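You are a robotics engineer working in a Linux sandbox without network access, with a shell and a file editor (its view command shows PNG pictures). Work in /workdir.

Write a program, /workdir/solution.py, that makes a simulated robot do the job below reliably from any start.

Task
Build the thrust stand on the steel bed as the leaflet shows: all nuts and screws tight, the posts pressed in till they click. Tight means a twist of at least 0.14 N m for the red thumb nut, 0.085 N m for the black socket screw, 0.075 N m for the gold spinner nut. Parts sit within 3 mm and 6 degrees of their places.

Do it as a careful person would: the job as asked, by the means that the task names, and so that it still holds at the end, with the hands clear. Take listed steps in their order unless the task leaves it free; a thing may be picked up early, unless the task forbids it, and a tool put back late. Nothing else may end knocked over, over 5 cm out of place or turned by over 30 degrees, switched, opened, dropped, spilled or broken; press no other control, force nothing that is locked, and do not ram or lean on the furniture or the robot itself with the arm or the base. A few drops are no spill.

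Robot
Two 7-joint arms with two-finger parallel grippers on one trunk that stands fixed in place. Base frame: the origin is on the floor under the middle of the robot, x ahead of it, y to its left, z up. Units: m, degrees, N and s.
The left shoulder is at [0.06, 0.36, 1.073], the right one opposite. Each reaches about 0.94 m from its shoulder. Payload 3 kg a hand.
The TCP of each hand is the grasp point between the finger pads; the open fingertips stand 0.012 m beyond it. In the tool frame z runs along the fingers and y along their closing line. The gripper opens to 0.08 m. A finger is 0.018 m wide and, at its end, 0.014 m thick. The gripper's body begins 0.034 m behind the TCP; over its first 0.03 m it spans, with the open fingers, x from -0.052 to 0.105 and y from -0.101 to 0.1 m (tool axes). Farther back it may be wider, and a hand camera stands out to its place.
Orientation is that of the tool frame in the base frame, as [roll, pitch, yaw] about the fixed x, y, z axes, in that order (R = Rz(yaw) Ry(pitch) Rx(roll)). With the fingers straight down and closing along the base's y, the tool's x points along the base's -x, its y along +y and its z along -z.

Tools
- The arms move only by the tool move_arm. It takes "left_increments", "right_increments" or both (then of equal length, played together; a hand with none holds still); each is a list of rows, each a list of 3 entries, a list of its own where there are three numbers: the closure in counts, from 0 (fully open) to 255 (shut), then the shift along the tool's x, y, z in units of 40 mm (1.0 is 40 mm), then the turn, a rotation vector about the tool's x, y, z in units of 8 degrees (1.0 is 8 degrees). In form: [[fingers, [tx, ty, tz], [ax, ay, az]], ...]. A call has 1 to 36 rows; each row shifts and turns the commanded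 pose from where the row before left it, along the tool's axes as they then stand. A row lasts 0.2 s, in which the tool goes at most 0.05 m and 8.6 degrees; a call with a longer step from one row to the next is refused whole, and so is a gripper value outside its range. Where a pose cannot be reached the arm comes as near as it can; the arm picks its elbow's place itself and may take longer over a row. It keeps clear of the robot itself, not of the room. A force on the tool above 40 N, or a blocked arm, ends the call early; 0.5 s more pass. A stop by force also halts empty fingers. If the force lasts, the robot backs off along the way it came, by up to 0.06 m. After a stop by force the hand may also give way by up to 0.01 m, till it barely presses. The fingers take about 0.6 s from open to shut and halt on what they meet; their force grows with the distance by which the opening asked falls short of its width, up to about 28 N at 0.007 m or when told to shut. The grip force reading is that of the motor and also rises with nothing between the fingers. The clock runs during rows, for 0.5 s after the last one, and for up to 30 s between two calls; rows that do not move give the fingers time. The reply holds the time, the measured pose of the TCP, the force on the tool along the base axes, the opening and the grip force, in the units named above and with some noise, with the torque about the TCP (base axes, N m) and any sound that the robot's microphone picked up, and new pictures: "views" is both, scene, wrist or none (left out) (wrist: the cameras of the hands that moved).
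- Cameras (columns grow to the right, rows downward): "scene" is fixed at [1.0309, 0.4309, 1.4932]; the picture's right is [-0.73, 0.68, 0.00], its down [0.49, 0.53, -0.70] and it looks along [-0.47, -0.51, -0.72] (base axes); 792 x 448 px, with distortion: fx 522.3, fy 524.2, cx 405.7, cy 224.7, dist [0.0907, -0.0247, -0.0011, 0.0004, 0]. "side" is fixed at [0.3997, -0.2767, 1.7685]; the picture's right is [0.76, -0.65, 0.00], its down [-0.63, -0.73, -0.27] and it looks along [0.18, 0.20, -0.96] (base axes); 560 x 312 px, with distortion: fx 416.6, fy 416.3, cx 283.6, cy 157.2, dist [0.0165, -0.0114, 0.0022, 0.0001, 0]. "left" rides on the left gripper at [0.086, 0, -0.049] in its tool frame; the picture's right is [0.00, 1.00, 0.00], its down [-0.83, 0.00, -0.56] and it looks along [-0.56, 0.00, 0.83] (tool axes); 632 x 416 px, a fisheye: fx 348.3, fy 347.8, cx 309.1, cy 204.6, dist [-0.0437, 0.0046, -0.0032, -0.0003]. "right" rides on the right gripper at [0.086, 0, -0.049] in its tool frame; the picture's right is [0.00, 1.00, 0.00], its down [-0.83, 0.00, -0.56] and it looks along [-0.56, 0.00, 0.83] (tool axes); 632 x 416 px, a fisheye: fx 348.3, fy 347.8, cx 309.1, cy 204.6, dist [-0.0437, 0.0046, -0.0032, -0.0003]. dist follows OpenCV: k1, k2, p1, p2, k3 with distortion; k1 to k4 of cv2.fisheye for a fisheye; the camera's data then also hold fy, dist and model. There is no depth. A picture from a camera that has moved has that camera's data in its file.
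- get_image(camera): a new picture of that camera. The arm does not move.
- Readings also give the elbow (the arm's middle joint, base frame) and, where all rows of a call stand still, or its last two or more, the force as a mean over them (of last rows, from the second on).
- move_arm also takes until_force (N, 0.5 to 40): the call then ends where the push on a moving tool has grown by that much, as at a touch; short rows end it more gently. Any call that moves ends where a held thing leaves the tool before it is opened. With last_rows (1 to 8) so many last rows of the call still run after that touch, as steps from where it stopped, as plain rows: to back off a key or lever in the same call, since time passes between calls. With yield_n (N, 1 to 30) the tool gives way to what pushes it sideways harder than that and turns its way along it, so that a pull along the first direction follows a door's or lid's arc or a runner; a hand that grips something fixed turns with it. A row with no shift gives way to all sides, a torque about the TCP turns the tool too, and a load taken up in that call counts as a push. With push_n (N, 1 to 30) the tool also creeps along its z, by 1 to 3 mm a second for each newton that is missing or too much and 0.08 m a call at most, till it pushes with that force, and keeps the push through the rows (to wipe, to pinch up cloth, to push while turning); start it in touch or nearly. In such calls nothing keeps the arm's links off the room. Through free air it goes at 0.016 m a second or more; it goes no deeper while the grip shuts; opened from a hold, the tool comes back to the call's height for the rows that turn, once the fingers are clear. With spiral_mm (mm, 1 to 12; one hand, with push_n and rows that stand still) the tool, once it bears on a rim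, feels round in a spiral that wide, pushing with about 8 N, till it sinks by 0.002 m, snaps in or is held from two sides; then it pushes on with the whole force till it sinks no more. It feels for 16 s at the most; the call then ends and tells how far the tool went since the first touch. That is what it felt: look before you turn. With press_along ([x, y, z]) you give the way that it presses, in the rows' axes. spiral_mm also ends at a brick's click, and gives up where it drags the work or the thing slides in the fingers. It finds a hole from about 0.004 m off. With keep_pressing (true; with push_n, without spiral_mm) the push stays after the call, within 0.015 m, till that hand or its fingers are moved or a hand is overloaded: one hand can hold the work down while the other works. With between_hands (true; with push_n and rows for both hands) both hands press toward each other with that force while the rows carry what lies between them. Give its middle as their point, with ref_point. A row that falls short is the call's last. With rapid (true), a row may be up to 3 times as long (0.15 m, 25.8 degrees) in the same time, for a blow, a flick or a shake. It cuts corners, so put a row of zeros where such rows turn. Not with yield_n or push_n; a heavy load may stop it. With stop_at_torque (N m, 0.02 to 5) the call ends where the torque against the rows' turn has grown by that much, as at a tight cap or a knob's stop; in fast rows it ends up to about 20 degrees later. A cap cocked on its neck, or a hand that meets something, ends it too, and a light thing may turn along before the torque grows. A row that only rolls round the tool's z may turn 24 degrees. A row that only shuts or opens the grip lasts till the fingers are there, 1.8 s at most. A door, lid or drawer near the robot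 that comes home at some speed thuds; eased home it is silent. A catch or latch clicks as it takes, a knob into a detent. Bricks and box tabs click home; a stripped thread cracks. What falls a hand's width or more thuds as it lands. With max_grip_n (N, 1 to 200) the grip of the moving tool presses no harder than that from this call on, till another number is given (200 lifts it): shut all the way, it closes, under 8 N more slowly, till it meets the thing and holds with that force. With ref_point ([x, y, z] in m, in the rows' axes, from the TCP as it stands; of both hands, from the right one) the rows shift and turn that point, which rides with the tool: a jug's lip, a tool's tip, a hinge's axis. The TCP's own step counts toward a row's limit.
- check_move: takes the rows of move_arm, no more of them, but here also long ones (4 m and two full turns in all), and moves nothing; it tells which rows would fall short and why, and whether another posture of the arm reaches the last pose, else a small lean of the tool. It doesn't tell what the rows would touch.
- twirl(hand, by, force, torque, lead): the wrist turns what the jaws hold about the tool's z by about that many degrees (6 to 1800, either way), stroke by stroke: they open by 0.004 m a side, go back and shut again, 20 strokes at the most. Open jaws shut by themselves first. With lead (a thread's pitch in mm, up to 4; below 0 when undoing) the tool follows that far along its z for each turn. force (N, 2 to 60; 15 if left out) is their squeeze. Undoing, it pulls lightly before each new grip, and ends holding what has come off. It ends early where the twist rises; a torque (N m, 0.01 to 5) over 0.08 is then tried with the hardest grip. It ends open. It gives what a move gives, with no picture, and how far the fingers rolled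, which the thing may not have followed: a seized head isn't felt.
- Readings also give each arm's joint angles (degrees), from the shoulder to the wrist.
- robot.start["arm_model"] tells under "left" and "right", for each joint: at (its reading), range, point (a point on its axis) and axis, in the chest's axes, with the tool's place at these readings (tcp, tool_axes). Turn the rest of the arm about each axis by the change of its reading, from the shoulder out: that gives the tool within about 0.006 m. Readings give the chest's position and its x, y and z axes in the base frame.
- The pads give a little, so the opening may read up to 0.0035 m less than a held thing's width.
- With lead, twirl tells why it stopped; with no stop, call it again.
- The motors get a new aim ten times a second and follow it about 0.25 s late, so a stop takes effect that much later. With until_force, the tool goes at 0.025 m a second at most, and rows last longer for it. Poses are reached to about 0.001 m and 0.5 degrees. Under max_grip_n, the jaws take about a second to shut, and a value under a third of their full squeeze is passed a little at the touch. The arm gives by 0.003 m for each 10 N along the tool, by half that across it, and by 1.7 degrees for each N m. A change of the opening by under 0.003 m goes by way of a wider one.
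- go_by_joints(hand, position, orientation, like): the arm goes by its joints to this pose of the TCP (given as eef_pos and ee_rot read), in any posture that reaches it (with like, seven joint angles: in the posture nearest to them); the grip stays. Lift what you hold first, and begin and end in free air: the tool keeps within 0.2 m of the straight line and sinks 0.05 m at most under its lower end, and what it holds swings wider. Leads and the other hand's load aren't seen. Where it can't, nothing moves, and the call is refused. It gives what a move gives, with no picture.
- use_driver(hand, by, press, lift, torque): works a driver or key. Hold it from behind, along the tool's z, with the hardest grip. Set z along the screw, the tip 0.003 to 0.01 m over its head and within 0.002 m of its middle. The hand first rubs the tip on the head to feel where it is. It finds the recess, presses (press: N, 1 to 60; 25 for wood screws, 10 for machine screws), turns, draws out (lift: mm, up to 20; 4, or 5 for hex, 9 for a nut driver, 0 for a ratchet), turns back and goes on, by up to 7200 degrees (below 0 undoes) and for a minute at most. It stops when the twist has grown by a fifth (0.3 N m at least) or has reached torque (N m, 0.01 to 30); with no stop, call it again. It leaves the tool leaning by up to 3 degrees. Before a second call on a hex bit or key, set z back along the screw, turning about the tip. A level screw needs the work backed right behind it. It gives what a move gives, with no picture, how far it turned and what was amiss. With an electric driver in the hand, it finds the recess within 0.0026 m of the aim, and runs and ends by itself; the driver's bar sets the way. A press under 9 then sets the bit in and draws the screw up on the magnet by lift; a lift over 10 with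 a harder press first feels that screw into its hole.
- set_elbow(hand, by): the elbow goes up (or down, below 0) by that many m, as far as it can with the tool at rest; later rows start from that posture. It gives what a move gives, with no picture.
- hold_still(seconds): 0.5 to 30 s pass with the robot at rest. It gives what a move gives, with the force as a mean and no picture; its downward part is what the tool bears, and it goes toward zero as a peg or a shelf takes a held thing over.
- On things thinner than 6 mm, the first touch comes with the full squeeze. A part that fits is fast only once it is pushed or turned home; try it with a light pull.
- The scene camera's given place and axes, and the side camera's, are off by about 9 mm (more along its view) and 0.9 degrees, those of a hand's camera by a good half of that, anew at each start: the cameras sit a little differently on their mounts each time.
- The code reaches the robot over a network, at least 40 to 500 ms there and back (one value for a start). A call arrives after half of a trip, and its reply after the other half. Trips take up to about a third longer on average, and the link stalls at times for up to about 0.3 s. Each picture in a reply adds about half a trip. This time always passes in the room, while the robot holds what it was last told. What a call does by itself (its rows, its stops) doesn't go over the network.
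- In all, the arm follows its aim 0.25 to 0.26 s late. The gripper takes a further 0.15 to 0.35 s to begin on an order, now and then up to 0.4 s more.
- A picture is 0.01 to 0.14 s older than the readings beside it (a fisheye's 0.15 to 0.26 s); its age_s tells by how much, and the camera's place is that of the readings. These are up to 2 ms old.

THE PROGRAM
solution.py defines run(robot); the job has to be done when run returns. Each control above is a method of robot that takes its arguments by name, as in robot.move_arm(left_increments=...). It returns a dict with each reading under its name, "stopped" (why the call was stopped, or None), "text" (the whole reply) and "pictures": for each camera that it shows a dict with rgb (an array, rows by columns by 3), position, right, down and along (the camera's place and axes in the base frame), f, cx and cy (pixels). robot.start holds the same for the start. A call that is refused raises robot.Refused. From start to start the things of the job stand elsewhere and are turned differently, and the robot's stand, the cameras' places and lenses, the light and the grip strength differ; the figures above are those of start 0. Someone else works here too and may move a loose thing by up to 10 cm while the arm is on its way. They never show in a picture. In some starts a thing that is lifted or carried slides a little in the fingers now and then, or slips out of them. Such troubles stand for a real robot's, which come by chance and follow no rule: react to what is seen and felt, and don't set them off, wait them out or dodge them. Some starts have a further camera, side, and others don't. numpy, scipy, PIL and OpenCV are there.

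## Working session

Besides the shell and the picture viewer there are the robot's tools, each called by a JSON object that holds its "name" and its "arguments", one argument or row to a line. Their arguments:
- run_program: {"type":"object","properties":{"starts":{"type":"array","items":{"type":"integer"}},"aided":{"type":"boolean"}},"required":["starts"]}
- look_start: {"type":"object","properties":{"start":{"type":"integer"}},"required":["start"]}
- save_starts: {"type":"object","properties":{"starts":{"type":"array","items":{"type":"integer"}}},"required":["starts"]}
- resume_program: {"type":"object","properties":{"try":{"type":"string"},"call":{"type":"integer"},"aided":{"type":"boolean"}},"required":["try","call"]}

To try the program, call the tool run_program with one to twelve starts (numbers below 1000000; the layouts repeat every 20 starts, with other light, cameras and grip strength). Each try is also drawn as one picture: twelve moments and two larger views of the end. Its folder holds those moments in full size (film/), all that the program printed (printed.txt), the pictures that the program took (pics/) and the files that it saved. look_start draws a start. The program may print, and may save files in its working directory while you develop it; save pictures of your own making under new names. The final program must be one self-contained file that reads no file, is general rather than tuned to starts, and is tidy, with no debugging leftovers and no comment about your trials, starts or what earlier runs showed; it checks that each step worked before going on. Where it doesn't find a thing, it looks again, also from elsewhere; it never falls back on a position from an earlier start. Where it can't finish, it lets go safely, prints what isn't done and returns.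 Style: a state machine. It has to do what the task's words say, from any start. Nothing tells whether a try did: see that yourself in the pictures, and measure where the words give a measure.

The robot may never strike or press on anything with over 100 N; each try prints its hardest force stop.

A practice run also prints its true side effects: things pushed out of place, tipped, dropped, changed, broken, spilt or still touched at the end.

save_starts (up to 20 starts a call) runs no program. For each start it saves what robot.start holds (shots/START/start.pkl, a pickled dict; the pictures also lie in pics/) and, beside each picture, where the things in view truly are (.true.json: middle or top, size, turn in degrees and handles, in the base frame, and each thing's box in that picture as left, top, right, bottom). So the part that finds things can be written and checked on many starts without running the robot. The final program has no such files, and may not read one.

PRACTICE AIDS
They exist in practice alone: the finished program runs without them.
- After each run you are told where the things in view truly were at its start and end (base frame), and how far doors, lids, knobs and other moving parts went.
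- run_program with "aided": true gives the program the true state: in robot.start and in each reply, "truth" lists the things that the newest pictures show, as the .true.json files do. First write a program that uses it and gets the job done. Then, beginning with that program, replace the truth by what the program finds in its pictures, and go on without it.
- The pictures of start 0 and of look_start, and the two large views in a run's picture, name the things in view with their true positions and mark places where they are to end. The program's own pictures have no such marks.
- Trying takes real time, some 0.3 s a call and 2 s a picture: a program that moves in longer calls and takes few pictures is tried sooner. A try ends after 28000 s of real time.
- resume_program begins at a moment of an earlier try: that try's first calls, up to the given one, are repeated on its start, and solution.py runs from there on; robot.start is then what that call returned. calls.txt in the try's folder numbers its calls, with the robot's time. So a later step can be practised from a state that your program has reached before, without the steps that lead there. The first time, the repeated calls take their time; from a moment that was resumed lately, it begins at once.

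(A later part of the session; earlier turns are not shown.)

```bash
cd /workdir/dev; cat p2_shapes.py
```

```text
# --------------------------------------------------------------------------
# Shapes: unions of convex solids, drawn in millimetres
# --------------------------------------------------------------------------

def box(x, y, z):
    return np.array([[a, b, c] for a in x for b in y for c in z], float)


def circle(radius, x=0.0, y=0.0, z=0.0, sides=24):
    angles = np.linspace(0, 2 * math.pi, sides, endpoint=False)
    return np.stack([x + radius * np.cos(angles), y + radius * np.sin(angles), z + 0 * angles], 1)


def lathe(*profile, x=0.0, y=0.0, sides=24):
    """Solid of revolution through the given (radius, height) pairs."""
    return np.vstack([circle(radius, x, y, z, sides) for radius, z in profile])


def rod(radius, z, x=0.0, y=0.0, sides=24):
    return lathe((radius, z[0]), (radius, z[1]), x=x, y=y, sides=sides)


def slab(x, y, z, corner):
    """Level rectangle with rounded corners."""
    return np.vstack([circle(corner, a, b, z, 20) for a in (x[0] + corner, x[1] - corner)
                      for b in (y[0] + corner, y[1] - corner)])


def panel(x, y, z):
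    return box(x, y, [z])[[0, 1, 3, 2]]


def cut_up(start, end, spacing):
    count = max(1, round(np.linalg.norm(end - start) / spacing))
    return start + (np.arange(count)[:, None] + 0.5) / count * (end - start)


class Shape:
    """Convex solids, each with its paint, and marks (holes, labels) on top faces.

    It holds points along all edges, each with its direction and the normals of
    the two faces that meet there, and points spread over the painted faces."""

    def __init__(self, solids, marks=(), spacing=2.0):
        hulls = [ConvexHull(corners * MM) for _, corners in solids]
        self.corners = np.vstack([hull.points[hull.vertices] for hull in hulls])
        planes = [np.unique(hull.equations.round(6), axis=0) for hull in hulls]
        self.solids = [(hull.points, faces) for hull, faces in zip(hulls, planes)]
        self.planes = np.vstack(planes)
        self.first_planes = np.cumsum([0] + [len(p) for p in planes[:-1]])
        self.centre = (self.corners.min(0) + self.corners.max(0)) / 2
        self.radius = np.linalg.norm(self.corners - self.centre, axis=1).max()
        self.height = self.corners[:, 2].max()
        self._trace_edges(hulls, marks, spacing * MM)
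        self._spread_skin(hulls, [paint for paint, _ in solids], marks, 1.5 * spacing * MM)
        outermost = np.vstack([self.corners, self.points])
        self.probes = outermost[np.unique(np.round(outermost / (4 * MM)), axis=0, return_index=True)[1]]
        self.cloud = np.vstack([self.corners, self.points[self.sharp], self.skin])

    def depth(self, points):
        """How far each point lies outside the shape (below 0: inside)."""
        beyond = points @ self.planes[:, :3].T + self.planes[:, 3]
        return np.maximum.reduceat(beyond, self.first_planes, axis=1).min(1)

    def shades(self, points, eye):
        """Which of the points the shape hides from an eye."""
        beyond = points @ self.planes[:, :3].T + self.planes[:, 3] + 0.1 * MM
        rate = (eye - points) @ self.planes[:, :3].T + 1e-12
        crossing = -beyond / rate
        enter = np.maximum.reduceat(np.where(rate < 0, crossing, 0), self.first_planes, axis=1)
        leave = np.minimum.reduceat(np.where(rate > 0, crossing, 1), self.first_planes, axis=1)
        return (np.maximum(enter, 0) < np.minimum(leave, 1)).any(1)

    def _trace_edges(self, hulls, marks, spacing):
        rows = []
        for hull in hulls:
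            for face, (corners, others) in enumerate(zip(hull.simplices, hull.neighbors)):
                for skipped, other in enumerate(others):
                    normals = hull.equations[[face, other], :3]
                    if other > face and normals[0] @ normals[1] < 0.9999:
                        start, end = hull.points[np.delete(corners, skipped)]
                        rows += [(point, unit(end - start), *normals)
                                 for point in cut_up(start, end, spacing)]
        rows = np.array(rows)
        points, first, second = rows[:, 0], rows[:, 2], rows[:, 3]
        cosine = (first * second).sum(1, keepdims=True)
        free = np.ones(len(rows), bool)
        for face, other in ((first, second), (second, first)):
            onward = unit(other - cosine * face)
            free &= (cosine[:, 0] > 0.7) | (self.depth(points + 0.5 * MM * (onward - face)) > 0)
        rows = list(rows[free & (self.depth(points) > -0.05 * MM)])
        solid_count = len(rows)
        for _, line in marks:
            for start, end in zip(line * MM, np.roll(line, -1, 0) * MM):
                rows += [(point, unit(end - start), UP, UP) for point in cut_up(start, end, spacing)]
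        rows = np.array(rows)
        self.points, self.along, self.faces = rows[:, 0], rows[:, 1], rows[:, 2:]
        self.marked = np.arange(len(rows)) >= solid_count
        self.sharp = self.marked | ((rows[:, 2] * rows[:, 3]).sum(1) < 0.7)

    def _spread_skin(self, hulls, paints, marks, spacing):
        dice = np.random.default_rng(0)
        points, normals, names = [], [], []
        for hull, paint in zip(hulls, paints):
            corners = hull.points[hull.simplices]
            areas = np.linalg.norm(np.cross(*(corners[:, 1:] - corners[:, :1]).swapaxes(0, 1)), axis=1)
            picks = dice.choice(len(areas), int(hull.area / spacing ** 2) + 1, p=areas / areas.sum())
            points.append((dice.dirichlet([1, 1, 1], len(picks))[..., None] * corners[picks]).sum(1))
            normals.append(hull.equations[picks, :3])
            names += [paint or ""] * len(picks)
        points, normals, names = np.vstack(points), np.vstack(normals), np.array(names, "U8")
        for paint, line in marks:
            inside = (np.abs(points / MM - line.mean(0)) < np.ptp(line, axis=0) / 2 + 0.01).all(1)
            names[inside] = paint or ""
        bare = self.depth(points + 0.2 * MM * normals) > 0
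        self.skin, self.skin_normals, self.paints = points[bare], normals[bare], names[bare]


STUDS = (-82.0, -129.0)
SCREW_HOLES = (24.0, -24.0)
GUARD_RADIUS = 79.0
GUARD_SPOTS = circle(GUARD_RADIUS, sides=3)[:, :2]
RACK_HOLES = (-45.0, 0.0, 45.0)


def blade(side):
    stations = ((6, -3.5, 4), (16, -5.7, 5.5), (28, -7.8, 6.8), (35, -8.3, 6.3), (42, -8.6, 4.8),
                (50, -8.9, 2.8), (56, -8.6, 0.4), (61, -7.6, -2.8), (63.3, -6.5, -4.8))
    return np.array([[side * x, side * y, z] for x, *edges in stations for y in edges for z in (4, 5)])


def ring_wall(index, pieces=36):
    ends = [index, (index + 1) % pieces]
    return np.vstack([circle(r, z=z, sides=pieces)[ends] for r in (69.2, 73.6) for z in (0, 16)])


# The bed's lower edges are lost in its shadow; drawn set back, they count as hidden.
BED = Shape([("steel", np.vstack([slab((-151.5, 91.5), (-80, 80), 0, 8), slab((-136, 76), (-65, 65), -10, 8)]))]
            + [(None, rod(3, (0, 46), x, sides=12)) for x in STUDS] + [(None, rod(4.5, (0, 9), sides=12))],
            [(None, circle(4.1, x, y)) for x, y in GUARD_SPOTS], spacing=6)
SPACER = Shape([("brass", box((-35.5, 35.5), (-12, 12), (0, 12)))],
               [(None, circle(3.3, x, z=12, sides=16)) for x in (-23.5, 23.5)])
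CELL = Shape([("silver", box((-141, 34), (-12, 12), (0, 22))), (None, rod(2.5, (22, 26.5), sides=12))],
             [("rose", panel((-119, -92), (-8, 8), 22))]
             + [(None, circle(3.3, x, z=22, sides=16)) for x in STUDS]
             + [(None, circle(3.0, x, z=22, sides=16)) for x in SCREW_HOLES], spacing=3)
THUMB_NUT = Shape([("red", lathe((8.3, 0), (9.8, 3.5), (9.8, 14)))], [(None, circle(3.2, z=14, sides=16))])
MOTOR = Shape([("black", box((-33, 33), (-16, 16), (8, 14))),
               ("black", box((-33, 33), (-16, -12.7), (0, 8))), ("black", box((-33, 33), (12.7, 16), (0, 8))),
               ("black", rod(14, (14, 30))), (None, rod(14, (30, 32))), (None, rod(2.5, (32, 48), sides=12))],
              [(None, circle(14, z=32))])
SCREW = Shape([("black", lathe((2, 0), (3, 1.3), (3, 12), sides=16)),
               ("black", lathe((5, 12), (5, 17.4), (4.3, 18), sides=16))], spacing=1.5)
DRIVER = Shape([(None, rod(2.85, (0, 62), sides=12)),
                ("blue", lathe((8, 61.4), (12.85, 67), (12.85, 134.2), (12.4, 138.4), sides=6)),
                (None, lathe((10.8, 138.4), (10.8, 142), (9.8, 143)))], spacing=3)
PROPELLER = Shape([("pink", rod(6.75, (0, 9))), ("pink", blade(1)), ("pink", blade(-1))],
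                  [(None, circle(2.6, z=9, sides=12))])
SPINNER = Shape([("brass", lathe((7.95, 0), (7.9, 8), (7.2, 13), (4.5, 18), (0.8, 22)))])
POST = Shape([(None, lathe((2.5, 0), (4, 2), (4, 8), sides=16)), (None, rod(8, (8, 10))),
              (None, lathe((6.45, 10), (6.45, 63), (6, 63.5))),
              (None, lathe((3, 63.5), (3, 73.5), (1.2, 75.5), sides=16))])
RING = Shape([("orange", ring_wall(index)) for index in range(36)]
             + [("orange", rod(8, (0, 16), x, y)) for x, y in GUARD_SPOTS],
             [(None, circle(3.4, x, y, 16, 16)) for x, y in GUARD_SPOTS], spacing=5)
RACK = Shape([("wood", box((-62.5, 62.5), (-15, 15), (0, 14)))], spacing=3)
DRIVER_STAND = Shape([("wood", box((-19.4, 19.4), (-17, 17), (0, 44))),
                      ("wood", box((-112, -19.4), (-17, 17), (0, 14)))],
                     [(None, circle(3, x, z=14, sides=12)) for x in (-92, -50)], spacing=3)
PROPELLER_STAND = Shape([("wood", box((-22, 22), (-16, 16), (0, 5))), (None, rod(4, (5, 13), sides=12))],
                        spacing=3)
LEAFLET = Shape([("white", np.vstack([box((0, 4), (-210, 210), [5]), box((152, 156), (-210, 210), [265])])),
                 (None, np.vstack([box((10, 190), (-205, 205), [0]), box([154], (-205, 205), [255])]))],
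                spacing=12)


HAND = Shape([(None, corners) for corners in (
    box((-22, 22), (-104, 104), (-60, -34)), box((-30, 30), (-104, 104), (-110, -60)),
    box((-30, 30), (-92, 92), (-152, -110)), rod(45, (-160, -100), sides=12), rod(52, (-260, -160), sides=12),
    box((-53, -20), (-18, 18), (-84, -39)), box((20, 80), (-9, 9), (-98, -68)),
    box((74, 114), (-18, 18), (-84, -46)))], spacing=4.5)
CAMERA_ON_TOOL = np.array([0.086, 0.0, -0.049])
CAMERA_SIGHT = unit([-0.56, 0.0, 0.83])
FULL_OPENING = 80 * MM
FINGERTIP_BEYOND = 12 * MM


@functools.lru_cache(maxsize=None)
def finger_shape(opening_mm):
    inner = opening_mm / 2
    sections = ((9, 14, (-6, 12)), (10.5, 21, (-18, -6)), (10.5, 27, (-34, -18)))
    return Shape([(None, box((-half, half), (side * inner, side * (inner + thick)), z))
                  for half, thick, z in sections for side in (1, -1)], spacing=2.5)


def fingers(opening):
    return finger_shape(round(opening / MM))


@dataclass(eq=False)
class Kind:
    """A sort of thing. Lengths are in millimetres, in the shape's own frame."""
    name: str
    shape: Shape
    level: float                 # height of the outline that shows from above
    period: float = 0.0          # it looks the same after such a turn; 0: round
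    grips: tuple = ()            # (point between the pads, yaw of the closing line, width)
    falls: tuple = ()            # (roll, pitch) of the other ways it can lie
    rights_itself: float = 0.0   # lean from which it settles upright when let go

    @property
    def rests(self):
        return (0, 0), *self.falls

    @property
    def propped_rests(self):
        """(roll, pitch) of the ways it can lie with one side up on something."""
        steps = range(-30, 31, 15)
        tilts = [tilt for tilt in itertools.product(steps if self.period else [0], steps) if 0 < math.hypot(*tilt) < 35]
        return [(roll + aside, pitch + along) for roll, pitch in self.rests for aside, along in tilts]


def round_grips(width, *heights):
    return tuple(((0, 0, height), yaw, width) for height in heights for yaw in np.arange(0, 180, 7.5))


WALL_GRIPS = tuple((tuple(apply(turn("z", yaw), (71.4, 0, 11))), yaw, 4.5)
                   for yaw in range(0, 360, 15) if yaw % 120 not in (0, 15, 105))
KINDS = {kind.name: kind for kind in (
    Kind("bed", BED, 0, 360),
    Kind("leaflet", LEAFLET, 5, 360),
    Kind("rack", RACK, 14, 180),
    Kind("driver stand", DRIVER_STAND, 14, 360),
    Kind("propeller stand", PROPELLER_STAND, 5, 180),
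    Kind("spacer", SPACER, 12, 180, (((0, 0, 10), 90, 24), ((0, 0, 10), 0, 71)), ((90, 0),), 30),
    Kind("load cell", CELL, 22, 360, (((-53.5, 0, 11), 90, 24),), ((90, 0), (-90, 0))),
    Kind("thumb nut", THUMB_NUT, 14, 0, round_grips(20, 10), ((0, 90), (0, 180)), 22),
    Kind("motor", MOTOR, 14, 180, (((0, 0, 12), 90, 32), ((0, 0, 12), 0, 66), *round_grips(28, 26)),
         ((96, 0),), 20),
    Kind("screw", SCREW, 17, 0, round_grips(10, 17), ((0, 81), (0, 180))),
    Kind("driver", DRIVER, 143, 60, tuple(((0, 0, 113), yaw, 23) for yaw in (30, 90, 150)), ((90, 0),)),
    Kind("propeller", PROPELLER, 5, 180, (((0, 0, 8.5), 90, 13.5),), ((180, 0),)),
    Kind("spinner nut", SPINNER, 12, 0, round_grips(16, 9.5), ((0, 92),), 22),
    Kind("post", POST, 63, 0, round_grips(13, 47), ((0, 92),)),
    Kind("guard ring", RING, 16, 120, WALL_GRIPS),
)}


@dataclass(eq=False)
class Thing:
    """A thing on the bench; its pose is None while it is in a hand or lost."""
    kind: Kind
    pose: np.ndarray = None
    last_seen: np.ndarray = None

    @property
    def centre(self):
        return apply(self.pose, self.kind.shape.centre)
```

```bash
cd /workdir/dev; cat p3_vision.py
```

```text
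# --------------------------------------------------------------------------
# Pictures
# --------------------------------------------------------------------------

def ramp(value, low, high):
    return np.clip((value - low) / (high - low), 0, 1)


def likeness(paint, rgb):
    """How well colours (0 to 255) agree with a paint, from 0 to 1."""
    colours = np.asarray(rgb, np.float32).reshape(-1, 1, 3)
    hue, saturation, value = cv2.cvtColor(colours, cv2.COLOR_RGB2HSV).reshape(-1, 3).T

    colourful = saturation * value / (value + 8)

    def tinted(middle, width, least):
        near = ramp(np.abs(wrap(hue - middle)), width + 8, width)
        return near * ramp(colourful, least - 0.12, least)

    agreement = {
        "black": lambda: ramp(value, 65, 38) * ramp(colourful, 0.42, 0.26),
        "silver": lambda: ramp(colourful, 0.35, 0.2) * ramp(value, 14, 30),
        "white": lambda: ramp(colourful, 0.3, 0.2) * ramp(value, 35, 65),
        "red": lambda: tinted(1, 7, 0.5),
        "rose": lambda: tinted(1, 10, 0.26),
        "orange": lambda: tinted(16, 12, 0.55),
        "wood": lambda: tinted(33, 12, 0.35),
        "brass": lambda: tinted(58, 22, 0.45) * ramp(saturation + hue / 150, 0.82, 0.94),
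        "green": lambda: tinted(132, 30, 0.26),
        "steel": lambda: tinted(212, 18, 0.35),
        "blue": lambda: tinted(222, 14, 0.62),
        "pink": lambda: tinted(332, 18, 0.45),
    }[paint]()
    return agreement.reshape(np.shape(rgb)[:-1])


def contrast(step, mean):
    """A colour step relative to the colour about it, with brightness played
    down so that shadows count for little."""
    size = np.linalg.norm(mean, axis=-1, keepdims=True) + 1e-6
    shade = (step * mean).sum(-1, keepdims=True) * mean / size ** 2
    return (step - 0.6 * shade) / (size + 34)


def saturate(strength):
    return strength ** 4 / (strength ** 4 + 0.04 ** 4)


def edge_field(image):
    """Edges as complex numbers: size from 0 to 1, angle twice that of the normal."""
    mean = cv2.GaussianBlur(image, (0, 0), 2.0)
    across = contrast(cv2.Sobel(image, -1, 1, 0, scale=0.25), mean)
    down = contrast(cv2.Sobel(image, -1, 0, 1, scale=0.25), mean)
    field = ((across + 1j * down) ** 2).sum(-1)
    return (field / (np.abs(field) + 0.05 ** 2)).astype(np.complex64)


class View:
    """A picture of a hand's fisheye camera. The mount, shared by all views of
    that camera, tells how the camera really sits relative to its given pose."""

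    def __init__(self, picture, mount, tool, opening):
        self.focus = np.array([picture["f"], picture["fy"]])
        self.middle = np.array([picture["cx"], picture["cy"]])
        self.rgb = np.asarray(picture["rgb"], np.float32)
        self.rgb = np.maximum(self.rgb - 0.88 * self._haze(), 0)
        self.lens = np.append(np.array(picture["dist"], float)[::-1], 1.0)
        self.given = shift(*picture["position"])
        axes = np.array([picture["right"], picture["down"], picture["along"]]).T
        self.given[:3, :3] = Rotation.from_matrix(axes).as_matrix()
        self.mount, self.tool = mount, tool
        self.fingers = fingers(opening)

    def _haze(self):
        """The grey that the lens lays over the whole picture, read from its darkest spots."""
        pixels = np.moveaxis(np.indices(self.rgb.shape[1::-1]), 0, -1).swapaxes(0, 1)
        smooth = cv2.GaussianBlur(self.rgb, (0, 0), 1.5)
        return np.float32(np.percentile(smooth[self.holds(pixels)].min(-1), 0.3))

    @property
    def pose(self):
        return self.given @ self.mount

    def project(self, points):
        pose = self.pose
        seen = (points - pose[:3, 3]) @ pose[:3, :3]
        off_axis = np.hypot(seen[..., 0], seen[..., 1]) + 1e-12
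        angle = np.arctan2(off_axis, seen[..., 2])
        bent = angle * np.polyval(self.lens, np.minimum(angle, 1.3) ** 2)
        return seen[..., :2] * (bent / off_axis)[..., None] * self.focus + self.middle

    def holds(self, pixels, border=4):
        inside = (pixels > border) & (pixels < np.array(self.rgb.shape[1::-1]) - 1 - border)
        return inside.all(-1) & (np.linalg.norm((pixels - self.middle) / self.focus, axis=-1) < 1.0)

    def colours(self, pixels):
        return sample(self.rgb, pixels)

    def clear_of_fingers(self, pixels):
        clear = np.ones(self.rgb.shape[:2], np.float32)
        for corners in apply(self.tool, self.fingers.corners).reshape(-1, 8, 3):
            cv2.fillConvexPoly(clear, cv2.convexHull(self.project(corners).astype(np.int32)), 0)
        return sample(cv2.erode(clear, np.ones((15, 15))), pixels)

    def sees(self, points, blockers):
        """Which points are in the picture, and hidden neither by the fingers
        nor by the blockers, which are (shape, pose) pairs."""
        seen = self.holds(self.project(points))
        eye = self.pose[:3, 3]
        for shape, pose in [(self.fingers, self.tool)] + list(blockers):
            back = inverse(pose)
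            local, local_eye = apply(back, points), apply(back, eye)
            miss = np.cross(unit(local - local_eye), shape.centre - local_eye)
            near = np.flatnonzero(seen & (np.linalg.norm(miss, axis=1) < shape.radius))
            if len(near):
                seen[near] = ~shape.shades(local[near], local_eye)
        return seen


def sample(image, pixels):
    return cv2.remap(image, pixels.astype(np.float32), None, cv2.INTER_LINEAR,
                     borderMode=cv2.BORDER_REPLICATE)


# --------------------------------------------------------------------------
# Fitting a shape to pictures
# --------------------------------------------------------------------------

def twist_pose(twist):
    pose = shift(*twist[:3])
    pose[:3, :3] = Rotation.from_rotvec(twist[3:]).as_matrix()
    return pose


def pose_twist(pose):
    return np.append(pose[:3, 3], Rotation.from_matrix(pose[:3, :3]).as_rotvec())


def spread(x=0.0, y=0.0, z=0.0, roll=0.0, pitch=0.0, yaw=0.0):
    """Uncertainty of a pose, from millimetres and degrees."""
    return np.append(np.array([x, y, z]) * MM, np.radians([roll, pitch, yaw])) + 1e-7


class Outline:
    """The edge points of a shape that a view shows."""

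    def __init__(self, shape, pose, view, blockers=(), marks_only=False):
        to_eye = unit(apply(inverse(pose), view.pose[:3, 3]) - shape.points)
        facing = (shape.faces * to_eye[:, None]).sum(-1)
        rim = facing[:, 0] * facing[:, 1] < 0
        crease = shape.sharp & (facing.min(1) > 0.15)
        chosen = np.flatnonzero(crease & shape.marked if marks_only else rim | crease)
        chosen = chosen[view.sees(apply(pose, shape.points[chosen]), [(shape, pose), *blockers])]
        self.view = view
        self.local, self.along = shape.points[chosen], shape.along[chosen]
        self.weights = np.where(rim | shape.marked, 1.0, 0.4)[chosen]
        self.place(pose)

    def place(self, pose):
        self.points = apply(pose, self.local)
        self.pixels = self.view.project(self.points)
        nudged = self.view.project(self.points[:, None] + 1e-5 * np.eye(3))
        self.slopes = (nudged - self.pixels[:, None]) / 1e-5
        self.tangents = unit(((self.along @ pose[:3, :3].T)[..., None] * self.slopes).sum(1))
        self.normals = self.tangents[:, ::-1] * [1, -1]

    def motion(self, frame):
        """Pixel motion (points, 6, 2) for a small twist of the shape in a frame."""
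        slopes = self.slopes.swapaxes(1, 2)
        turning = np.cross((self.points - frame[:3, 3])[:, None], slopes)
        return np.concatenate([slopes @ frame[:3, :3], turning @ frame[:3, :3]], -1).swapaxes(1, 2)

    def match(self, reach):
        """Offset, along each normal, of the best edge within about so many
        pixels, and how clear that edge is."""
        steps = np.arange(-2 * reach - 1.5, 2 * reach + 1.51, 0.5)
        line = self.pixels[:, None] + steps[:, None] * self.normals[:, None]
        image = self.view.rgb
        colours = sum(sample(image, line + side * self.tangents[:, None]) for side in (-1, 0, 1)) / 3
        strength = np.linalg.norm(contrast(colours[:, 4:] - colours[:, :-4],
                                           colours.mean(1, keepdims=True)), axis=-1)
        before, here, after = strength[:, :-2], strength[:, 1:-1], strength[:, 2:]
        peak = (here >= before) & (here > after)
        offsets = steps[3:-3] + 0.25 * (before - after) / np.minimum(before + after - 2 * here, -1e-9)
        merit = np.where(peak, np.sqrt(here) * saturate(here) * np.exp(-0.5 * (offsets / reach) ** 2), 0)
        best = np.arange(len(merit)), merit.argmax(1)
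        return np.where(peak[best], offsets[best], 0), np.where(peak[best], saturate(here[best]), 0)


def outlines(shape, pose, views, blockers, marks_only=False):
    found = [Outline(shape, pose, view, blockers, marks_only) for view in views]
    return [outline for outline in found if len(outline.points) >= 8]


def search(shape, pose, views, frame, span, blockers=()):
    """The best pose on a grid of twists, within a span about the given one."""
    lines = outlines(shape, pose, views, blockers)
    if not lines:
        return pose
    motions = [line.motion(frame) for line in lines]
    pixels = span * np.linalg.norm(np.vstack(motions), axis=-1).mean(0)
    for stride in np.arange(1.5, 12, 0.25):
        halves = np.round(pixels / stride).astype(int)
        if np.prod(2 * halves + 1) < 6000:
            break
    axes = [np.linspace(-1, 1, 2 * half + 1) * width * (half > 0) for half, width in zip(halves, span)]
    twists = np.stack(np.meshgrid(*axes, indexing="ij"), -1).reshape(-1, 6)
    total, count = np.zeros(len(twists)), 0
    for line, motion in zip(lines, motions):
        field = edge_field(line.view.rgb)
        field = cv2.GaussianBlur(np.dstack([field.real, field.imag]), (0, 0), stride / 2)
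        few = slice(None, None, len(motion) // 120 + 1)
        found = sample(field, line.pixels[few, None] + twists @ motion[few])
        angles = 2 * np.arctan2(line.normals[few, 1], line.normals[few, 0])
        wanted = np.stack([np.cos(angles), np.sin(angles)], -1)[:, None]
        total += line.weights[few] @ np.maximum((found * wanted).sum(-1), 0)
        count += line.weights[few].sum()
    best = twists[np.argmax(total / count * (1 - 0.08 * ((twists / span) ** 2).sum(1)))]
    return frame @ twist_pose(best) @ inverse(frame) @ pose


def refine(shape, pose, views, frame, doubt, blockers=(), reaches=(3, 2, 1.5, 1, 1),
           marks_only=False, mount_doubt=None):
    """Moves the pose, and with mount_doubt also the views' mount, till the
    shape's edges lie on those in the pictures."""
    mount = views[0].mount
    stiffness = np.append(doubt, spread() if mount_doubt is None else mount_doubt) ** -2.0
    twist, start = np.zeros(6), inverse(frame) @ pose
    for index, reach in enumerate(reaches):
        if index % 3 == 0:
            lines = outlines(shape, pose, views, blockers, marks_only)
        if not lines:
            break
        rows, offsets, weights = [], [], []
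        for line in lines:
            line.place(pose)
            offset, clearness = line.match(reach)
            motion = np.hstack([line.motion(frame @ shift(*twist[:3])), -line.motion(line.view.pose)])
            rows.append((motion * line.normals[:, None]).sum(-1))
            offsets.append(offset)
            weights.append(clearness * line.weights)
        rows, offsets, weights = np.vstack(rows), np.hstack(offsets), np.hstack(weights)
        drift = np.append(twist, 0 * twist if mount_doubt is None else pose_twist(mount))
        step = np.zeros(12)
        for _ in range(4):
            trust = 0.5 * weights / (1 + ((offsets - rows @ step) / (0.5 * reach)) ** 2) ** 2
            step = np.linalg.solve(rows.T * trust @ rows + np.diag(stiffness),
                                   rows.T @ (trust * offsets) - stiffness * drift)
        twist += step[:6]
        pose = frame @ twist_pose(twist) @ start
        if mount_doubt is not None:
            mount[:] = mount @ twist_pose(step[6:])
    return pose


def agreement(shape, pose, views, blockers=()):
    """The share of the shape's edges, and of its worst paint, that the views bear out."""
    hits, edges, painted = 0.0, 0.0, {}
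    for line in outlines(shape, pose, views, blockers):
        offsets, clearness = line.match(1.0)
        hits += line.weights @ (clearness * np.exp(-0.5 * (offsets / 0.9) ** 2))
        edges += line.weights.sum()
        to_eye = unit(apply(inverse(pose), line.view.pose[:3, 3]) - shape.skin)
        chosen = np.flatnonzero(((shape.skin_normals * to_eye).sum(1) > 0.3) & (shape.paints != ""))
        chosen = chosen[line.view.sees(apply(pose, shape.skin[chosen]), [(shape, pose), *blockers])]
        for paint in set(shape.paints[chosen]):
            pixels = line.view.project(apply(pose, shape.skin[chosen[shape.paints[chosen] == paint]]))
            painted.setdefault(paint, []).extend(likeness(paint, line.view.colours(pixels[None])[0]))
    shares = [np.mean(spots) for spots in painted.values() if len(spots) >= 6]
    return hits / max(edges, 12), float(min(shares, default=1.0))


def share_in_sight(shape, pose, views, blockers):
    """How much of the shape's outline the blockers leave to be seen."""
    seen, whole = (sum(len(line.points) for line in outlines(shape, pose, views, others))
                   for others in (blockers, ()))
    return seen / max(whole, 1)


def nearest_views(point, views, count=3):
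    showing = [view for view in views if view.sees(point[None], ())[0]]
    return sorted(showing, key=lambda view: np.linalg.norm(view.pose[:3, 3] - point))[:count]


# --------------------------------------------------------------------------
# Searching the bench
# --------------------------------------------------------------------------

class TopView:
    """Several views laid over each other in one level plane; rows run along y."""

    def __init__(self, views, area, height, step):
        self.step = step
        self.xs, self.ys = (np.arange(low, high, step) for low, high in area)
        grid = np.stack(np.broadcast_arrays(self.xs[None], self.ys[:, None], height), -1)
        self.layers, self.weights = [], []
        for view in views:
            pixels = view.project(grid)
            rise = view.pose[2, 3] - height
            sharpness = (rise / np.linalg.norm(grid - view.pose[:3, 3], axis=-1)) ** 6 / rise ** 2
            smooth = cv2.GaussianBlur(view.rgb, (0, 0), 0.35 * step * view.focus[0] / rise)
            self.layers.append(sample(smooth, pixels))
            self.weights.append(sharpness * view.holds(pixels) * view.clear_of_fingers(pixels))
        self.weights = (self.weights / (np.sum(self.weights, 0) + 1e-3)).astype(np.float32)

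    def blend(self, measure):
        return sum(weight * measure(layer) for layer, weight in zip(self.layers, self.weights))

    def paint(self, name):
        return self.blend(lambda layer: likeness(name, layer)).astype(np.float32)


def resting(shape, roll=0.0, pitch=0.0):
    """Pose of a shape that lies, so turned, on the plane z = 0 with its middle over the origin."""
    pose = turn("y", pitch) @ turn("x", roll)
    x, y, _ = apply(pose, shape.centre)
    return shift(-x, -y, -apply(pose, shape.corners)[:, 2].min()) @ pose


def likely_spots(shape, rest, level, yaws, views, area, count):
    """Poses (the rest pose, shifted and turned) that make the shape's outline at
    a level, and its main paint, agree best with the views."""
    step = float(np.clip(shape.radius / 28, 1.5 * MM, 5 * MM))
    margin = shape.radius + 15 * MM
    top = TopView(views, [(low - margin, high + margin) for low, high in area], level, step)
    above = apply(inverse(rest), [0, 0, 10.0])
    facing = shape.faces @ unit(above)
    points, skin = apply(rest, shape.points), apply(rest, shape.skin)
    shown = ((facing.max(1) > 0.01) & (shape.sharp | (facing.min(1) <= 0.01))
             & (np.abs(points[:, 2] - level) < 9 * MM) & ~shape.shades(shape.points, above))
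    names, counts = np.unique(shape.paints[shape.paints != ""], return_counts=True)
    paint = names[counts.argmax()] if len(names) else None
    painted = (shape.paints == paint) & (np.abs(skin[:, 2] - level) < 25 * MM) & ~shape.shades(shape.skin, above)
    edges = cv2.GaussianBlur(top.blend(edge_field).view(np.float32).reshape(len(top.ys), -1, 2), (0, 0), 0.7)
    maps = [edges[..., 0], edges[..., 1]] + ([top.paint(paint)] if painted.any() else [])
    half = int(np.linalg.norm(skin[:, :2], axis=1).max() / step) + 6

    def stamp(spots, values, yaw):
        kernel = np.zeros((2 * half + 1, 2 * half + 1), np.float32)
        columns, rows = (np.round(apply(turn("z", yaw), spots)[:, :2] / step).astype(int) + half).T
        np.add.at(kernel, (rows, columns), values)
        return kernel

    best, best_yaw = np.full(maps[0].shape, -1.0), np.zeros(maps[0].shape)
    for yaw in yaws:
        along = shape.along[shown] @ (turn("z", yaw) @ rest)[:2, :3].T
        wanted = -(along[:, 0] + 1j * along[:, 1]) ** 2 / max(shown.sum(), 1)
        kernels = [stamp(points[shown], wanted.real, yaw), stamp(points[shown], wanted.imag, yaw)]
        inside, whole = stamp(skin[painted], 1, yaw) > 0, np.uint8(stamp(skin, 1, yaw) > 0)
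        around = cv2.dilate(whole, np.ones((9, 9))) - cv2.dilate(whole, np.ones((5, 5)))
        kernels.append(np.float32(0.5 * inside / max(inside.sum(), 1) - 0.4 * around / around.sum()))
        response = sum(cv2.filter2D(image, -1, kernel, borderType=cv2.BORDER_CONSTANT)
                       for image, kernel in zip(maps, kernels))
        best_yaw[response > best] = yaw
        best = np.maximum(best, response)
    within_x, within_y = ((low <= line) & (line <= high) for line, (low, high) in zip((top.xs, top.ys), area))
    rows, columns = np.nonzero((best >= cv2.dilate(best, np.ones((9, 9)))) & within_x & within_y[:, None])
    order = np.argsort(-best[rows, columns])[:count]
    return [flat(top.xs[column], top.ys[row], 0, best_yaw[row, column]) @ rest
            for row, column in zip(rows[order], columns[order])]


def upright_frame(shape, pose):
    return shift(*apply(pose, shape.centre))


def merit(shape, pose, views, blockers=()):
    edges, paint = agreement(shape, pose, views, blockers)
    return edges * (0.4 + 0.6 * min(1.0, paint / 0.5))


def settle_on(kind, pose, views, blockers, span_mm):
    """Fits a thing that lies at a known height near the given pose; gives its merit and pose."""
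    shape = kind.shape
    turns = kind.period > 0 or 30 < lean_of(pose) < 150
    span_degrees = min(12.0, math.degrees(span_mm * MM / shape.radius)) * turns
    pose = search(shape, pose, views, upright_frame(shape, pose),
                  spread(span_mm, span_mm, yaw=span_degrees), blockers)
    pose = refine(shape, pose, views, upright_frame(shape, pose), spread(3, 3, yaw=5 * turns), blockers)
    return merit(shape, pose, views, blockers), pose


def fit_within(shape, pose, views, blockers, pivot, span, doubt):
    """Searches and refines a pose, turning the shape about a point of its own."""
    pose = search(shape, pose, views, shift(*apply(pose, pivot)), span, blockers)
    pose = refine(shape, pose, views, shift(*apply(pose, pivot)), doubt, blockers)
    return merit(shape, pose, views, blockers), pose


def fit_in_fingers(shape, pose, view, contact):
    """Fits a held thing, which may have slid down or swung between the pads."""
    line = view.tool[:3, 1]
    frame = shift(*apply(view.tool, contact))
    frame[:3, :3] = np.stack([unit(np.cross(line, UP)), line, unit(UP - line[2] * line)], 1)
    steady = refine(shape, pose, [view], frame, spread(0.5, 0.3, 0.7, 0.3, 0.7, 0.5))
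    fits = [(merit(shape, steady, [view]) + 0.06, steady)]
    for slide in (0, 7, 14, 21):
        slid = frame @ shift(z=-slide * MM) @ inverse(frame) @ pose
        slid = search(shape, slid, [view], frame, spread(2.5, 0, 4, 0, min(12, 0.25 / shape.radius)))
        slid = refine(shape, slid, [view], frame, spread(1, 0.3, 2, 0.3, 3, 0.5))
        fits.append((merit(shape, slid, [view]) - 0.002 * slide, slid))
    return best_of(fits)


def best_of(fits):
    return max(fits, key=lambda fit: fit[0], default=(0.0, None))
```

```bash
cd /workdir/dev; cat p4_arm.py p5_bench.py
```

```text
# --------------------------------------------------------------------------
# The arms
# --------------------------------------------------------------------------

ROW_SHIFT, ROW_TURN, MOST_ROWS = 40 * MM, 8.0, 36
SHUT = 255
LIGHT_TOUCH = 3.0
ARM_SPLAY = 0.19  # how far the tool strays outward as the arm gives under a push


class Trouble(Exception):
    """Something did not go as it should."""


class Dropped(Trouble):
    """The held thing has left the fingers."""


class ArmModel:
    """Kinematics of one arm, from the joint axes that the robot reports."""

    def __init__(self, start, side):
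        model = start["arm_model"][side]
        chest = np.array(start["chest position"], float)
        self.at = np.radians(model["at"])
        self.limits = np.radians(model["range"])
        self.points = np.array(model["point"], float) + chest
        self.axes = unit(model["axis"])
        self.tool = shift(*(np.array(model["tcp"]) + chest))
        self.tool[:3, :3] = Rotation.from_matrix(np.array(model["tool_axes"]).T).as_matrix()
        self.sense = float(np.sign(self.axes[0, 2]))

    def forward(self, joints):
        """Tool poses, joint points and joint axes for rows of joint angles."""
        pose = np.tile(np.eye(4), (len(joints), 1, 1))
        points, axes = [], []
        for point, axis, angle in zip(self.points, self.axes, (joints - self.at).T):
            points.append(pose[:, :3, :3] @ point + pose[:, :3, 3])
            axes.append(pose[:, :3, :3] @ axis)
            step = np.tile(np.eye(4), (len(joints), 1, 1))
            step[:, :3, :3] = Rotation.from_rotvec(angle[:, None] * axis).as_matrix()
            step[:, :3, 3] = point - step[:, :3, :3] @ point
            pose = pose @ step
        return pose @ self.tool, np.stack(points, 1), np.stack(axes, 1)

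    def _approach(self, joints, poses, free):
        """Turns the free joints by as little as brings the tool to the poses; also tells if it gets there."""
        joints = joints.copy()
        for _ in range(20):
            tool, points, axes = self.forward(joints)
            twist = Rotation.from_matrix(poses[:, :3, :3] @ tool[:, :3, :3].transpose(0, 2, 1)).as_rotvec()
            miss = np.hstack([poses[:, :3, 3] - tool[:, :3, 3], 0.2 * twist])
            if np.abs(miss).max() < 1e-4:
                break
            slope = np.concatenate([np.cross(axes, tool[:, None, :3, 3] - points), 0.2 * axes], -1)[:, free]
            normal = slope.transpose(0, 2, 1) @ slope + 1e-5 * np.eye(6)
            step = (slope @ np.linalg.solve(normal, miss[..., None]))[..., 0]
            joints[:, free] += step / np.maximum(1, np.abs(step).max(1, keepdims=True) / 0.4)
        return joints, np.abs(miss).max(1) < 5e-4

    def room(self, joints):
        """How many degrees the joints stay inside their limits; a nearly
        straight elbow or wrist is as bad as a limit."""
        room = np.degrees(np.minimum(joints - self.limits[:, 0], self.limits[:, 1] - joints))
        room[..., 3] = np.minimum(room[..., 3], np.degrees(joints[..., 3]) - 28)
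        room[..., 5] = np.minimum(room[..., 5], np.degrees(joints[..., 5]) - 5)
        return room.min(-1)

    def solve(self, poses, swivel=0.0):
        """Joint angles for each pose, with the elbow upright or swivelled by
        so many degrees, and their room (below 0: out of reach)."""
        poses = np.asarray(poses)
        ahead = poses[:, :3, 3] - 0.3 * poses[:, :3, 2] - self.points[0]
        bearing = np.arctan2(ahead[:, 1], ahead[:, 0])
        yaw = np.arctan2(-poses[:, 0, 1], poses[:, 1, 1])
        joints = np.tile(np.radians([0.0, 25.0, 0.0, 125.0, 0.0, 40.0, 0.0]), (len(poses), 1))
        joints[:, 2], joints[:, 6] = np.radians(swivel), self.sense * (bearing - yaw)
        joints[:, 0] = self.sense * bearing - joints[:, 2]
        joints, reached = self._approach(joints, poses, [0, 1, 3, 4, 5, 6])
        middle = self.limits.mean(1)
        joints = middle + wrap(joints - middle, 2 * math.pi)
        return joints, np.where(reached, self.room(joints), -1.0)

    def trace(self, joints, way):
        """The joint angles (poses, rows, 7) that the arm picks for itself along a way, from rows of angles."""
        passed = []
        for pose in way:
            joints, _ = self._approach(joints, pose[None], slice(None))
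            passed.append(joints)
        return np.array(passed)

    def links(self, joints):
        """Points (rows, balls, points, 3) on balls that enclose the arm's links."""
        _, points, axes = self.forward(joints)
        elbow, wrist = points[:, 3], points[:, 4]
        balls = [(points[:, 2], 0.065), ((points[:, 0] + points[:, 2]) / 2, 0.065),
                 (elbow + 0.055 * axes[:, 3], 0.056), (elbow - 0.055 * axes[:, 3], 0.056),
                 (0.7 * elbow + 0.3 * wrist, 0.075), (0.35 * elbow + 0.65 * wrist, 0.06),
                 (wrist, 0.049), (wrist + 0.07 * axes[:, 5], 0.056)]
        outward = unit([way for way in itertools.product((-1, 0, 1), (-1, 0, 1), (-1, 0)) if any(way)])
        return np.stack([centre[:, None] + radius * outward for centre, radius in balls], 1)


class Hand:
    """One arm with its gripper and camera.

    pose is the measured pose of the tool and aim the commanded one. While the
    hand holds a thing, its load, hold is that thing's pose in the tool frame.
    clicks counts the catches heard to snap in, less those heard to pop out."""

    def __init__(self, robot, side):
        self.robot, self.side = robot, side
        self.arm = ArmModel(robot.start, side)
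        self.mount = np.eye(4)
        self.closure = 0
        self.load = self.hold = self.grasp = None
        self.clicks = 0
        self._read(robot.start)
        self.aim = self.pose

    def _read(self, reply):
        self.pose = shift(*reply[f"{self.side}_eef_pos"])
        self.pose[:3, :3] = Rotation.from_euler("xyz", reply[f"{self.side}_ee_rot"], degrees=True).as_matrix()
        self.joints = np.radians(reply[f"{self.side}_joint angles"])
        self.opening = reply[f"{self.side}_gripper_width"]
        self.stop = reply["stopped"] or ""
        heard = "".join(line for line in reply["text"].splitlines() if line.startswith("heard"))
        self.clicks += heard.count("snap") - heard.count("pop")

    def _call(self, control, keeps_aim=True, **arguments):
        try:
            reply = control(**arguments)
        except self.robot.Refused as refusal:
            self.aim = self.pose
            raise Trouble(f"a move was refused: {refusal}") from refusal
        self._read(reply)
        if self.stop or not keeps_aim:
            self.aim = self.pose
        if self.load and ("left the tool" in self.stop or self.opening < 2 * MM):
            raise Dropped(f"the {self.load.kind.name} has slipped out of the fingers")
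        return reply

    def _play(self, rows, **options):
        return self._call(self.robot.move_arm, **{f"{self.side}_increments": rows}, **options)

    def _rows_to(self, goal, stride):
        twist = pose_twist(inverse(self.aim) @ goal)
        count = max(1, math.ceil(np.linalg.norm(twist[:3]) / stride),
                    math.ceil(math.degrees(np.linalg.norm(twist[3:])) / ROW_TURN))
        step, spin = twist[:3] / count, twist[3:] / count
        self.aim = goal
        return [[self.closure, (Rotation.from_rotvec(-index * spin).apply(step) / ROW_SHIFT).tolist(),
                 (np.degrees(spin) / ROW_TURN).tolist()] for index in range(count)]

    def _still_rows(self, count=1):
        return [[self.closure, [0, 0, 0], [0, 0, 0]]] * count

    def follow(self, poses, stride=ROW_SHIFT):
        """Goes through free air, in straight lines from pose to pose."""
        rows = [row for pose in poses for row in self._rows_to(pose, stride)]
        for first in range(0, len(rows), MOST_ROWS):
            self._play(rows[first:first + MOST_ROWS])
            if self.stop:
                raise Trouble(f"the {self.side} arm was stopped on its way: {self.stop}")

    def rise(self, height):
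        self.follow([raised(self.aim, height)], 20 * MM)
        self.aim = self.pose

    def pull_up(self, height):
        """Lifts what the fingers have gripped; tells whether it came free."""
        self._play(self._rows_to(raised(self.aim, height), 5 * MM), keeps_aim=False, until_force=14)
        return not self.stop

    def lower(self, depth, force=LIGHT_TOUCH, stride=4 * MM):
        """Goes straight down till it bears on something; tells whether it does.
        A touch counts once a second try gets no farther."""
        start, touched_at = self.aim, np.inf
        while True:
            self._play(self._rows_to(raised(start, -depth), max(stride, depth / 30)), until_force=force)
            if "row's line" in self.stop:
                self.aim = raised(start, self.pose[2, 3] - start[2, 3])
            if not self.stop or touched_at - self.pose[2, 3] < MM:
                return bool(self.stop)
            touched_at = self.pose[2, 3]

    def push_down(self, force, inward=0.0, **options):
        """Pushes with a force; the push may slant toward the shoulder."""
        way = inward * unit((self.arm.points[0] - self.pose[:3, 3]) * (1, 1, 0)) - UP
        self._play(self._still_rows(4), keeps_aim=False, push_n=force,
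                   press_along=(self.pose[:3, :3].T @ unit(way)).tolist(), **options)

    def home_in(self, goal, point=(0, 0, 0)):
        """Takes out what the arm misses a pose by, at a point of the tool frame."""
        for _ in range(4):
            about = shift(*apply(self.pose, point))
            miss = pose_twist(inverse(about) @ goal @ inverse(self.pose) @ about)
            if np.hypot(*miss[:2]) < 0.3 * MM and abs(miss[2]) < MM and np.degrees(np.abs(miss[3:]).max()) < 0.45:
                break
            self.follow([about @ twist_pose(0.75 * miss) @ inverse(about) @ self.aim])

    def take_posture(self, pose, joints):
        """Goes to a pose by the joints; the tool may swing wide on the way."""
        angles = Rotation.from_matrix(pose[:3, :3]).as_euler("xyz", degrees=True)
        self._call(self.robot.go_by_joints, hand=self.side, position=pose[:3, 3].tolist(),
                   orientation=angles.tolist(), like=np.degrees(joints).tolist())
        self.aim = self.pose if self.stop else pose

    def ask_opening(self, width):
        self.closure = int(np.clip(round(SHUT * (1 - width / FULL_OPENING)), 0, SHUT))

    def set_opening(self, width):
        self.ask_opening(width)
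        self._play(self._still_rows())

    def let_go(self, width):
        self.load = None
        self.set_opening(width)

    def look(self):
        reply = self._play(self._still_rows(), views="wrist")
        return View(reply["pictures"][self.side], self.mount, self.pose, self.opening)

    def twirl(self, degrees, lead, torque):
        """Turns what is between the fingers; tells by how much."""
        reply = self._call(self.robot.twirl, keeps_aim=False, hand=self.side, by=degrees, force=30,
                           lead=math.copysign(lead, degrees), torque=torque)
        self.ask_opening(self.opening)
        return reply["fingers rolled"]

    def work_driver(self, degrees, torque):
        self._call(self.robot.use_driver, keeps_aim=False, hand=self.side, by=degrees,
                   press=10, lift=5, torque=torque)


# --------------------------------------------------------------------------
# The bench: what is known to stand where
# --------------------------------------------------------------------------

USUAL_BENCH_HEIGHT = 0.74
TALLEST_THING = 0.28
MAT_TO_WALL = 45 * MM
SURE_MERIT, LEAST_MERIT = 0.5, 0.3


class Relief:
    """How high things stand over each spot of the bench, with a tight, a fair
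    and a wide margin round them."""
    CELL = 1.5 * MM
    CORNER = np.array([0.05, -0.95])
    SIZE = np.array([800, 1100])
    TIGHT, FAIR, WIDE = range(3)

    def __init__(self, things, floor):
        heights = np.full(self.SIZE, floor, np.float32)
        for thing in things:
            for corners, planes in thing.kind.shape.solids:
                self._add_solid(heights, apply(thing.pose, corners), planes @ inverse(thing.pose))
        self.layers = []
        for size, repeats in ((3, 1), (5, 1), (5, 3)):
            disc = cv2.getStructuringElement(cv2.MORPH_ELLIPSE, (size, size))
            heights = cv2.dilate(heights, disc, iterations=repeats)
            self.layers.append(heights)

    def cells(self, points):
        return np.clip(np.rint((points[..., :2] - self.CORNER) / self.CELL).astype(int), 0, self.SIZE - 1)

    def _add_solid(self, heights, corners, planes):
        cells = self.cells(corners)
        window = tuple(slice(low, high + 1) for low, high in zip(cells.min(0), cells.max(0)))
        spots = np.moveaxis(np.mgrid[window], 0, -1) * self.CELL + self.CORNER
        rise = np.where(np.abs(planes[:, 2]) < 1e-9, 1e-9, planes[:, 2])
        limits = -(spots @ planes[:, :2].T + planes[:, 3]) / rise
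        top, bottom = limits[..., rise > 0].min(-1), limits[..., rise < 0].max(-1)
        heights[window] = np.where(top > bottom, np.maximum(heights[window], top), heights[window])

    def headroom(self, points, margin):
        """How far each row of points stays above the relief."""
        cells = self.cells(points)
        return (points[..., 2] - self.layers[margin][cells[..., 0], cells[..., 1]]).min(-1)


class Bench:
    """The things on the bench, its mat, and the wall on its right."""

    def __init__(self):
        self.height = USUAL_BENCH_HEIGHT
        self.unseen_height = TALLEST_THING
        self.mat = None
        self.things = []
        self._relief = (None, None)

    def add(self, name, pose=None):
        self.things.append(Thing(KINDS[name], pose))
        return self.things[-1]

    def named(self, name):
        return [thing for thing in self.things if thing.kind.name == name]

    def known(self, skip=None):
        return [thing for thing in self.things if thing.pose is not None and thing is not skip]

    def blockers(self, skip=None):
        return [(thing.kind.shape, thing.pose) for thing in self.known(skip)]

    def relief(self, skip=None):
        floor = self.height + self.unseen_height
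        state = floor, [thing.pose.tobytes() for thing in self.known(skip)]
        if state != self._relief[0]:
            self._relief = state, Relief(self.known(skip), floor)
        return self._relief[1]

    def wall_gap(self, points):
        """How far each row of points stays from the wall."""
        wall = -1.0 if self.mat is None else self.mat[1][0] - MAT_TO_WALL
        return points[..., 1].min(-1) - wall

    def overlap(self, shape, pose, skip=None):
        """How deep a shape at a pose would stand in the known things."""
        depths = [0.0]
        for thing in self.known(skip):
            other = thing.kind.shape
            if np.linalg.norm(thing.centre - apply(pose, shape.centre)) < shape.radius + other.radius:
                between = inverse(thing.pose) @ pose
                depths.append(other.depth(apply(between, shape.probes)).min())
                depths.append(shape.depth(apply(inverse(between), other.probes)).min())
                depths.append(other.depth(apply(between, shape.solids[0][0].mean(0)[None]))[0])
        return -min(depths)

    def track(self, base, views, held=()):
        """Corrects the place of the bed or of a holder, and so of all that stands on it."""
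        blockers, corners = self.blockers(base) + list(held), base.kind.shape.corners
        near, far = (settle_on(base.kind, base.pose, views, blockers, span) for span in (2, 12))
        score, pose = far if far[0] > near[0] + 0.05 else near
        if score > LEAST_MERIT and np.abs(apply(pose, corners) - apply(base.pose, corners)).max() > 0.6 * MM:
            back = inverse(base.pose)
            for thing in self.known():
                spot = (back @ thing.pose)[:2, 3]
                if (corners.min(0)[:2] < spot).all() and (spot < corners.max(0)[:2]).all():
                    thing.pose = pose @ back @ thing.pose

    def area(self):
        """Where things may lie: on the mat or next to it."""
        (front, back), (right, left) = self.mat
        return (front - 15 * MM, back + 15 * MM), (right - 30 * MM, left + 0.12)

    def find_mat(self, views):
        top = TopView(views, area_round(self.named("bed")[0].centre, 0.34, 0.46), self.height, 2 * MM)
        green = cv2.morphologyEx(np.uint8(top.paint("green") > 0.5), cv2.MORPH_OPEN, np.ones((7, 7)))
        xs, ys = top.xs[green.sum(0) > 40], top.ys[green.sum(1) > 40]
        if len(xs) < 50 or len(ys) < 50:
            raise Trouble("the mat is not in sight")
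        self.mat = (xs[0], xs[-1]), (ys[0], ys[-1])

    def detect(self, kind, views, area, support=0.0, fall=(0, 0), count=5):
        """Where a thing that is not known yet may lie, on a support of the given
        height: (merit, pose) pairs, best first."""
        shape = kind.shape
        rest = raised(resting(shape, *fall), self.height + support)
        if fall == (0, 0):
            level, period = rest[2, 3] + kind.level * MM, kind.period
        else:
            level, period = np.percentile(apply(rest, shape.points)[:, 2], 70), 360 * (fall != (0, 180))
        stride = np.clip(math.degrees(5 * MM / shape.radius), 5, 20)
        yaws = np.linspace(0, period, max(1, round(period / stride)), endpoint=False)
        if kind.name == "leaflet":
            yaws, period = np.arange(-30, 31, 2.5), 0

        def both_ways(spot):
            frame = upright_frame(shape, spot)
            return [spot, frame @ turn("z", 180) @ inverse(frame) @ spot][:1 + (period == 360)]

        def has_room(spot):
            return min(self.overlap(shape, pose) for pose in both_ways(spot)) < 4 * MM

        found, blockers = [], self.blockers()
        spots = likely_spots(shape, rest, level, yaws, views, area, 8 * count)
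        for spot in itertools.islice(filter(has_room, spots), count):
            seeing = nearest_views(apply(spot, shape.centre), views) or views
            for pose in both_ways(spot):
                if self.overlap(shape, pose) < 4 * MM:
                    score, pose = settle_on(kind, pose, seeing, blockers, max(4, shape.radius / MM / 12))
                    if self.overlap(shape, pose) < 2 * MM:
                        found.append((score * min(1, 0.3 + share_in_sight(shape, pose, seeing, blockers)), pose))
        return sorted(found, key=lambda fit: -fit[0])

    def fit_propped(self, kind, pose, views):
        """Fits a thing that may lean any way; its merit is docked for that freedom."""
        shape, blockers = kind.shape, self.blockers()
        views = nearest_views(apply(pose, shape.centre), views) or views
        lean = min(10.0, 0.5 / shape.radius)
        best = 0.0, pose
        for _ in range(5):
            score, pose = fit_within(shape, pose, views, blockers, shape.centre,
                                     spread(3, 3, 5, lean, lean, lean), spread(3, 3, 5, 10, 10, 10))
            score *= min(1, 0.3 + share_in_sight(shape, pose, views, blockers))
            if score < best[0] + 0.01 or self.overlap(shape, pose) > 3 * MM:
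                break
            best = score, pose
        return best[0] - 0.08, best[1]


def area_round(point, half_x, half_y=None):
    half_y = half_y or half_x
    return (point[0] - half_x, point[0] + half_x), (point[1] - half_y, point[1] + half_y)


def common_area(first, second):
    """What two areas share, or None."""
    shared = [(max(a[0], b[0]), min(a[1], b[1])) for a, b in zip(first, second)]
    return shared if all(low < high for low, high in shared) else None
```

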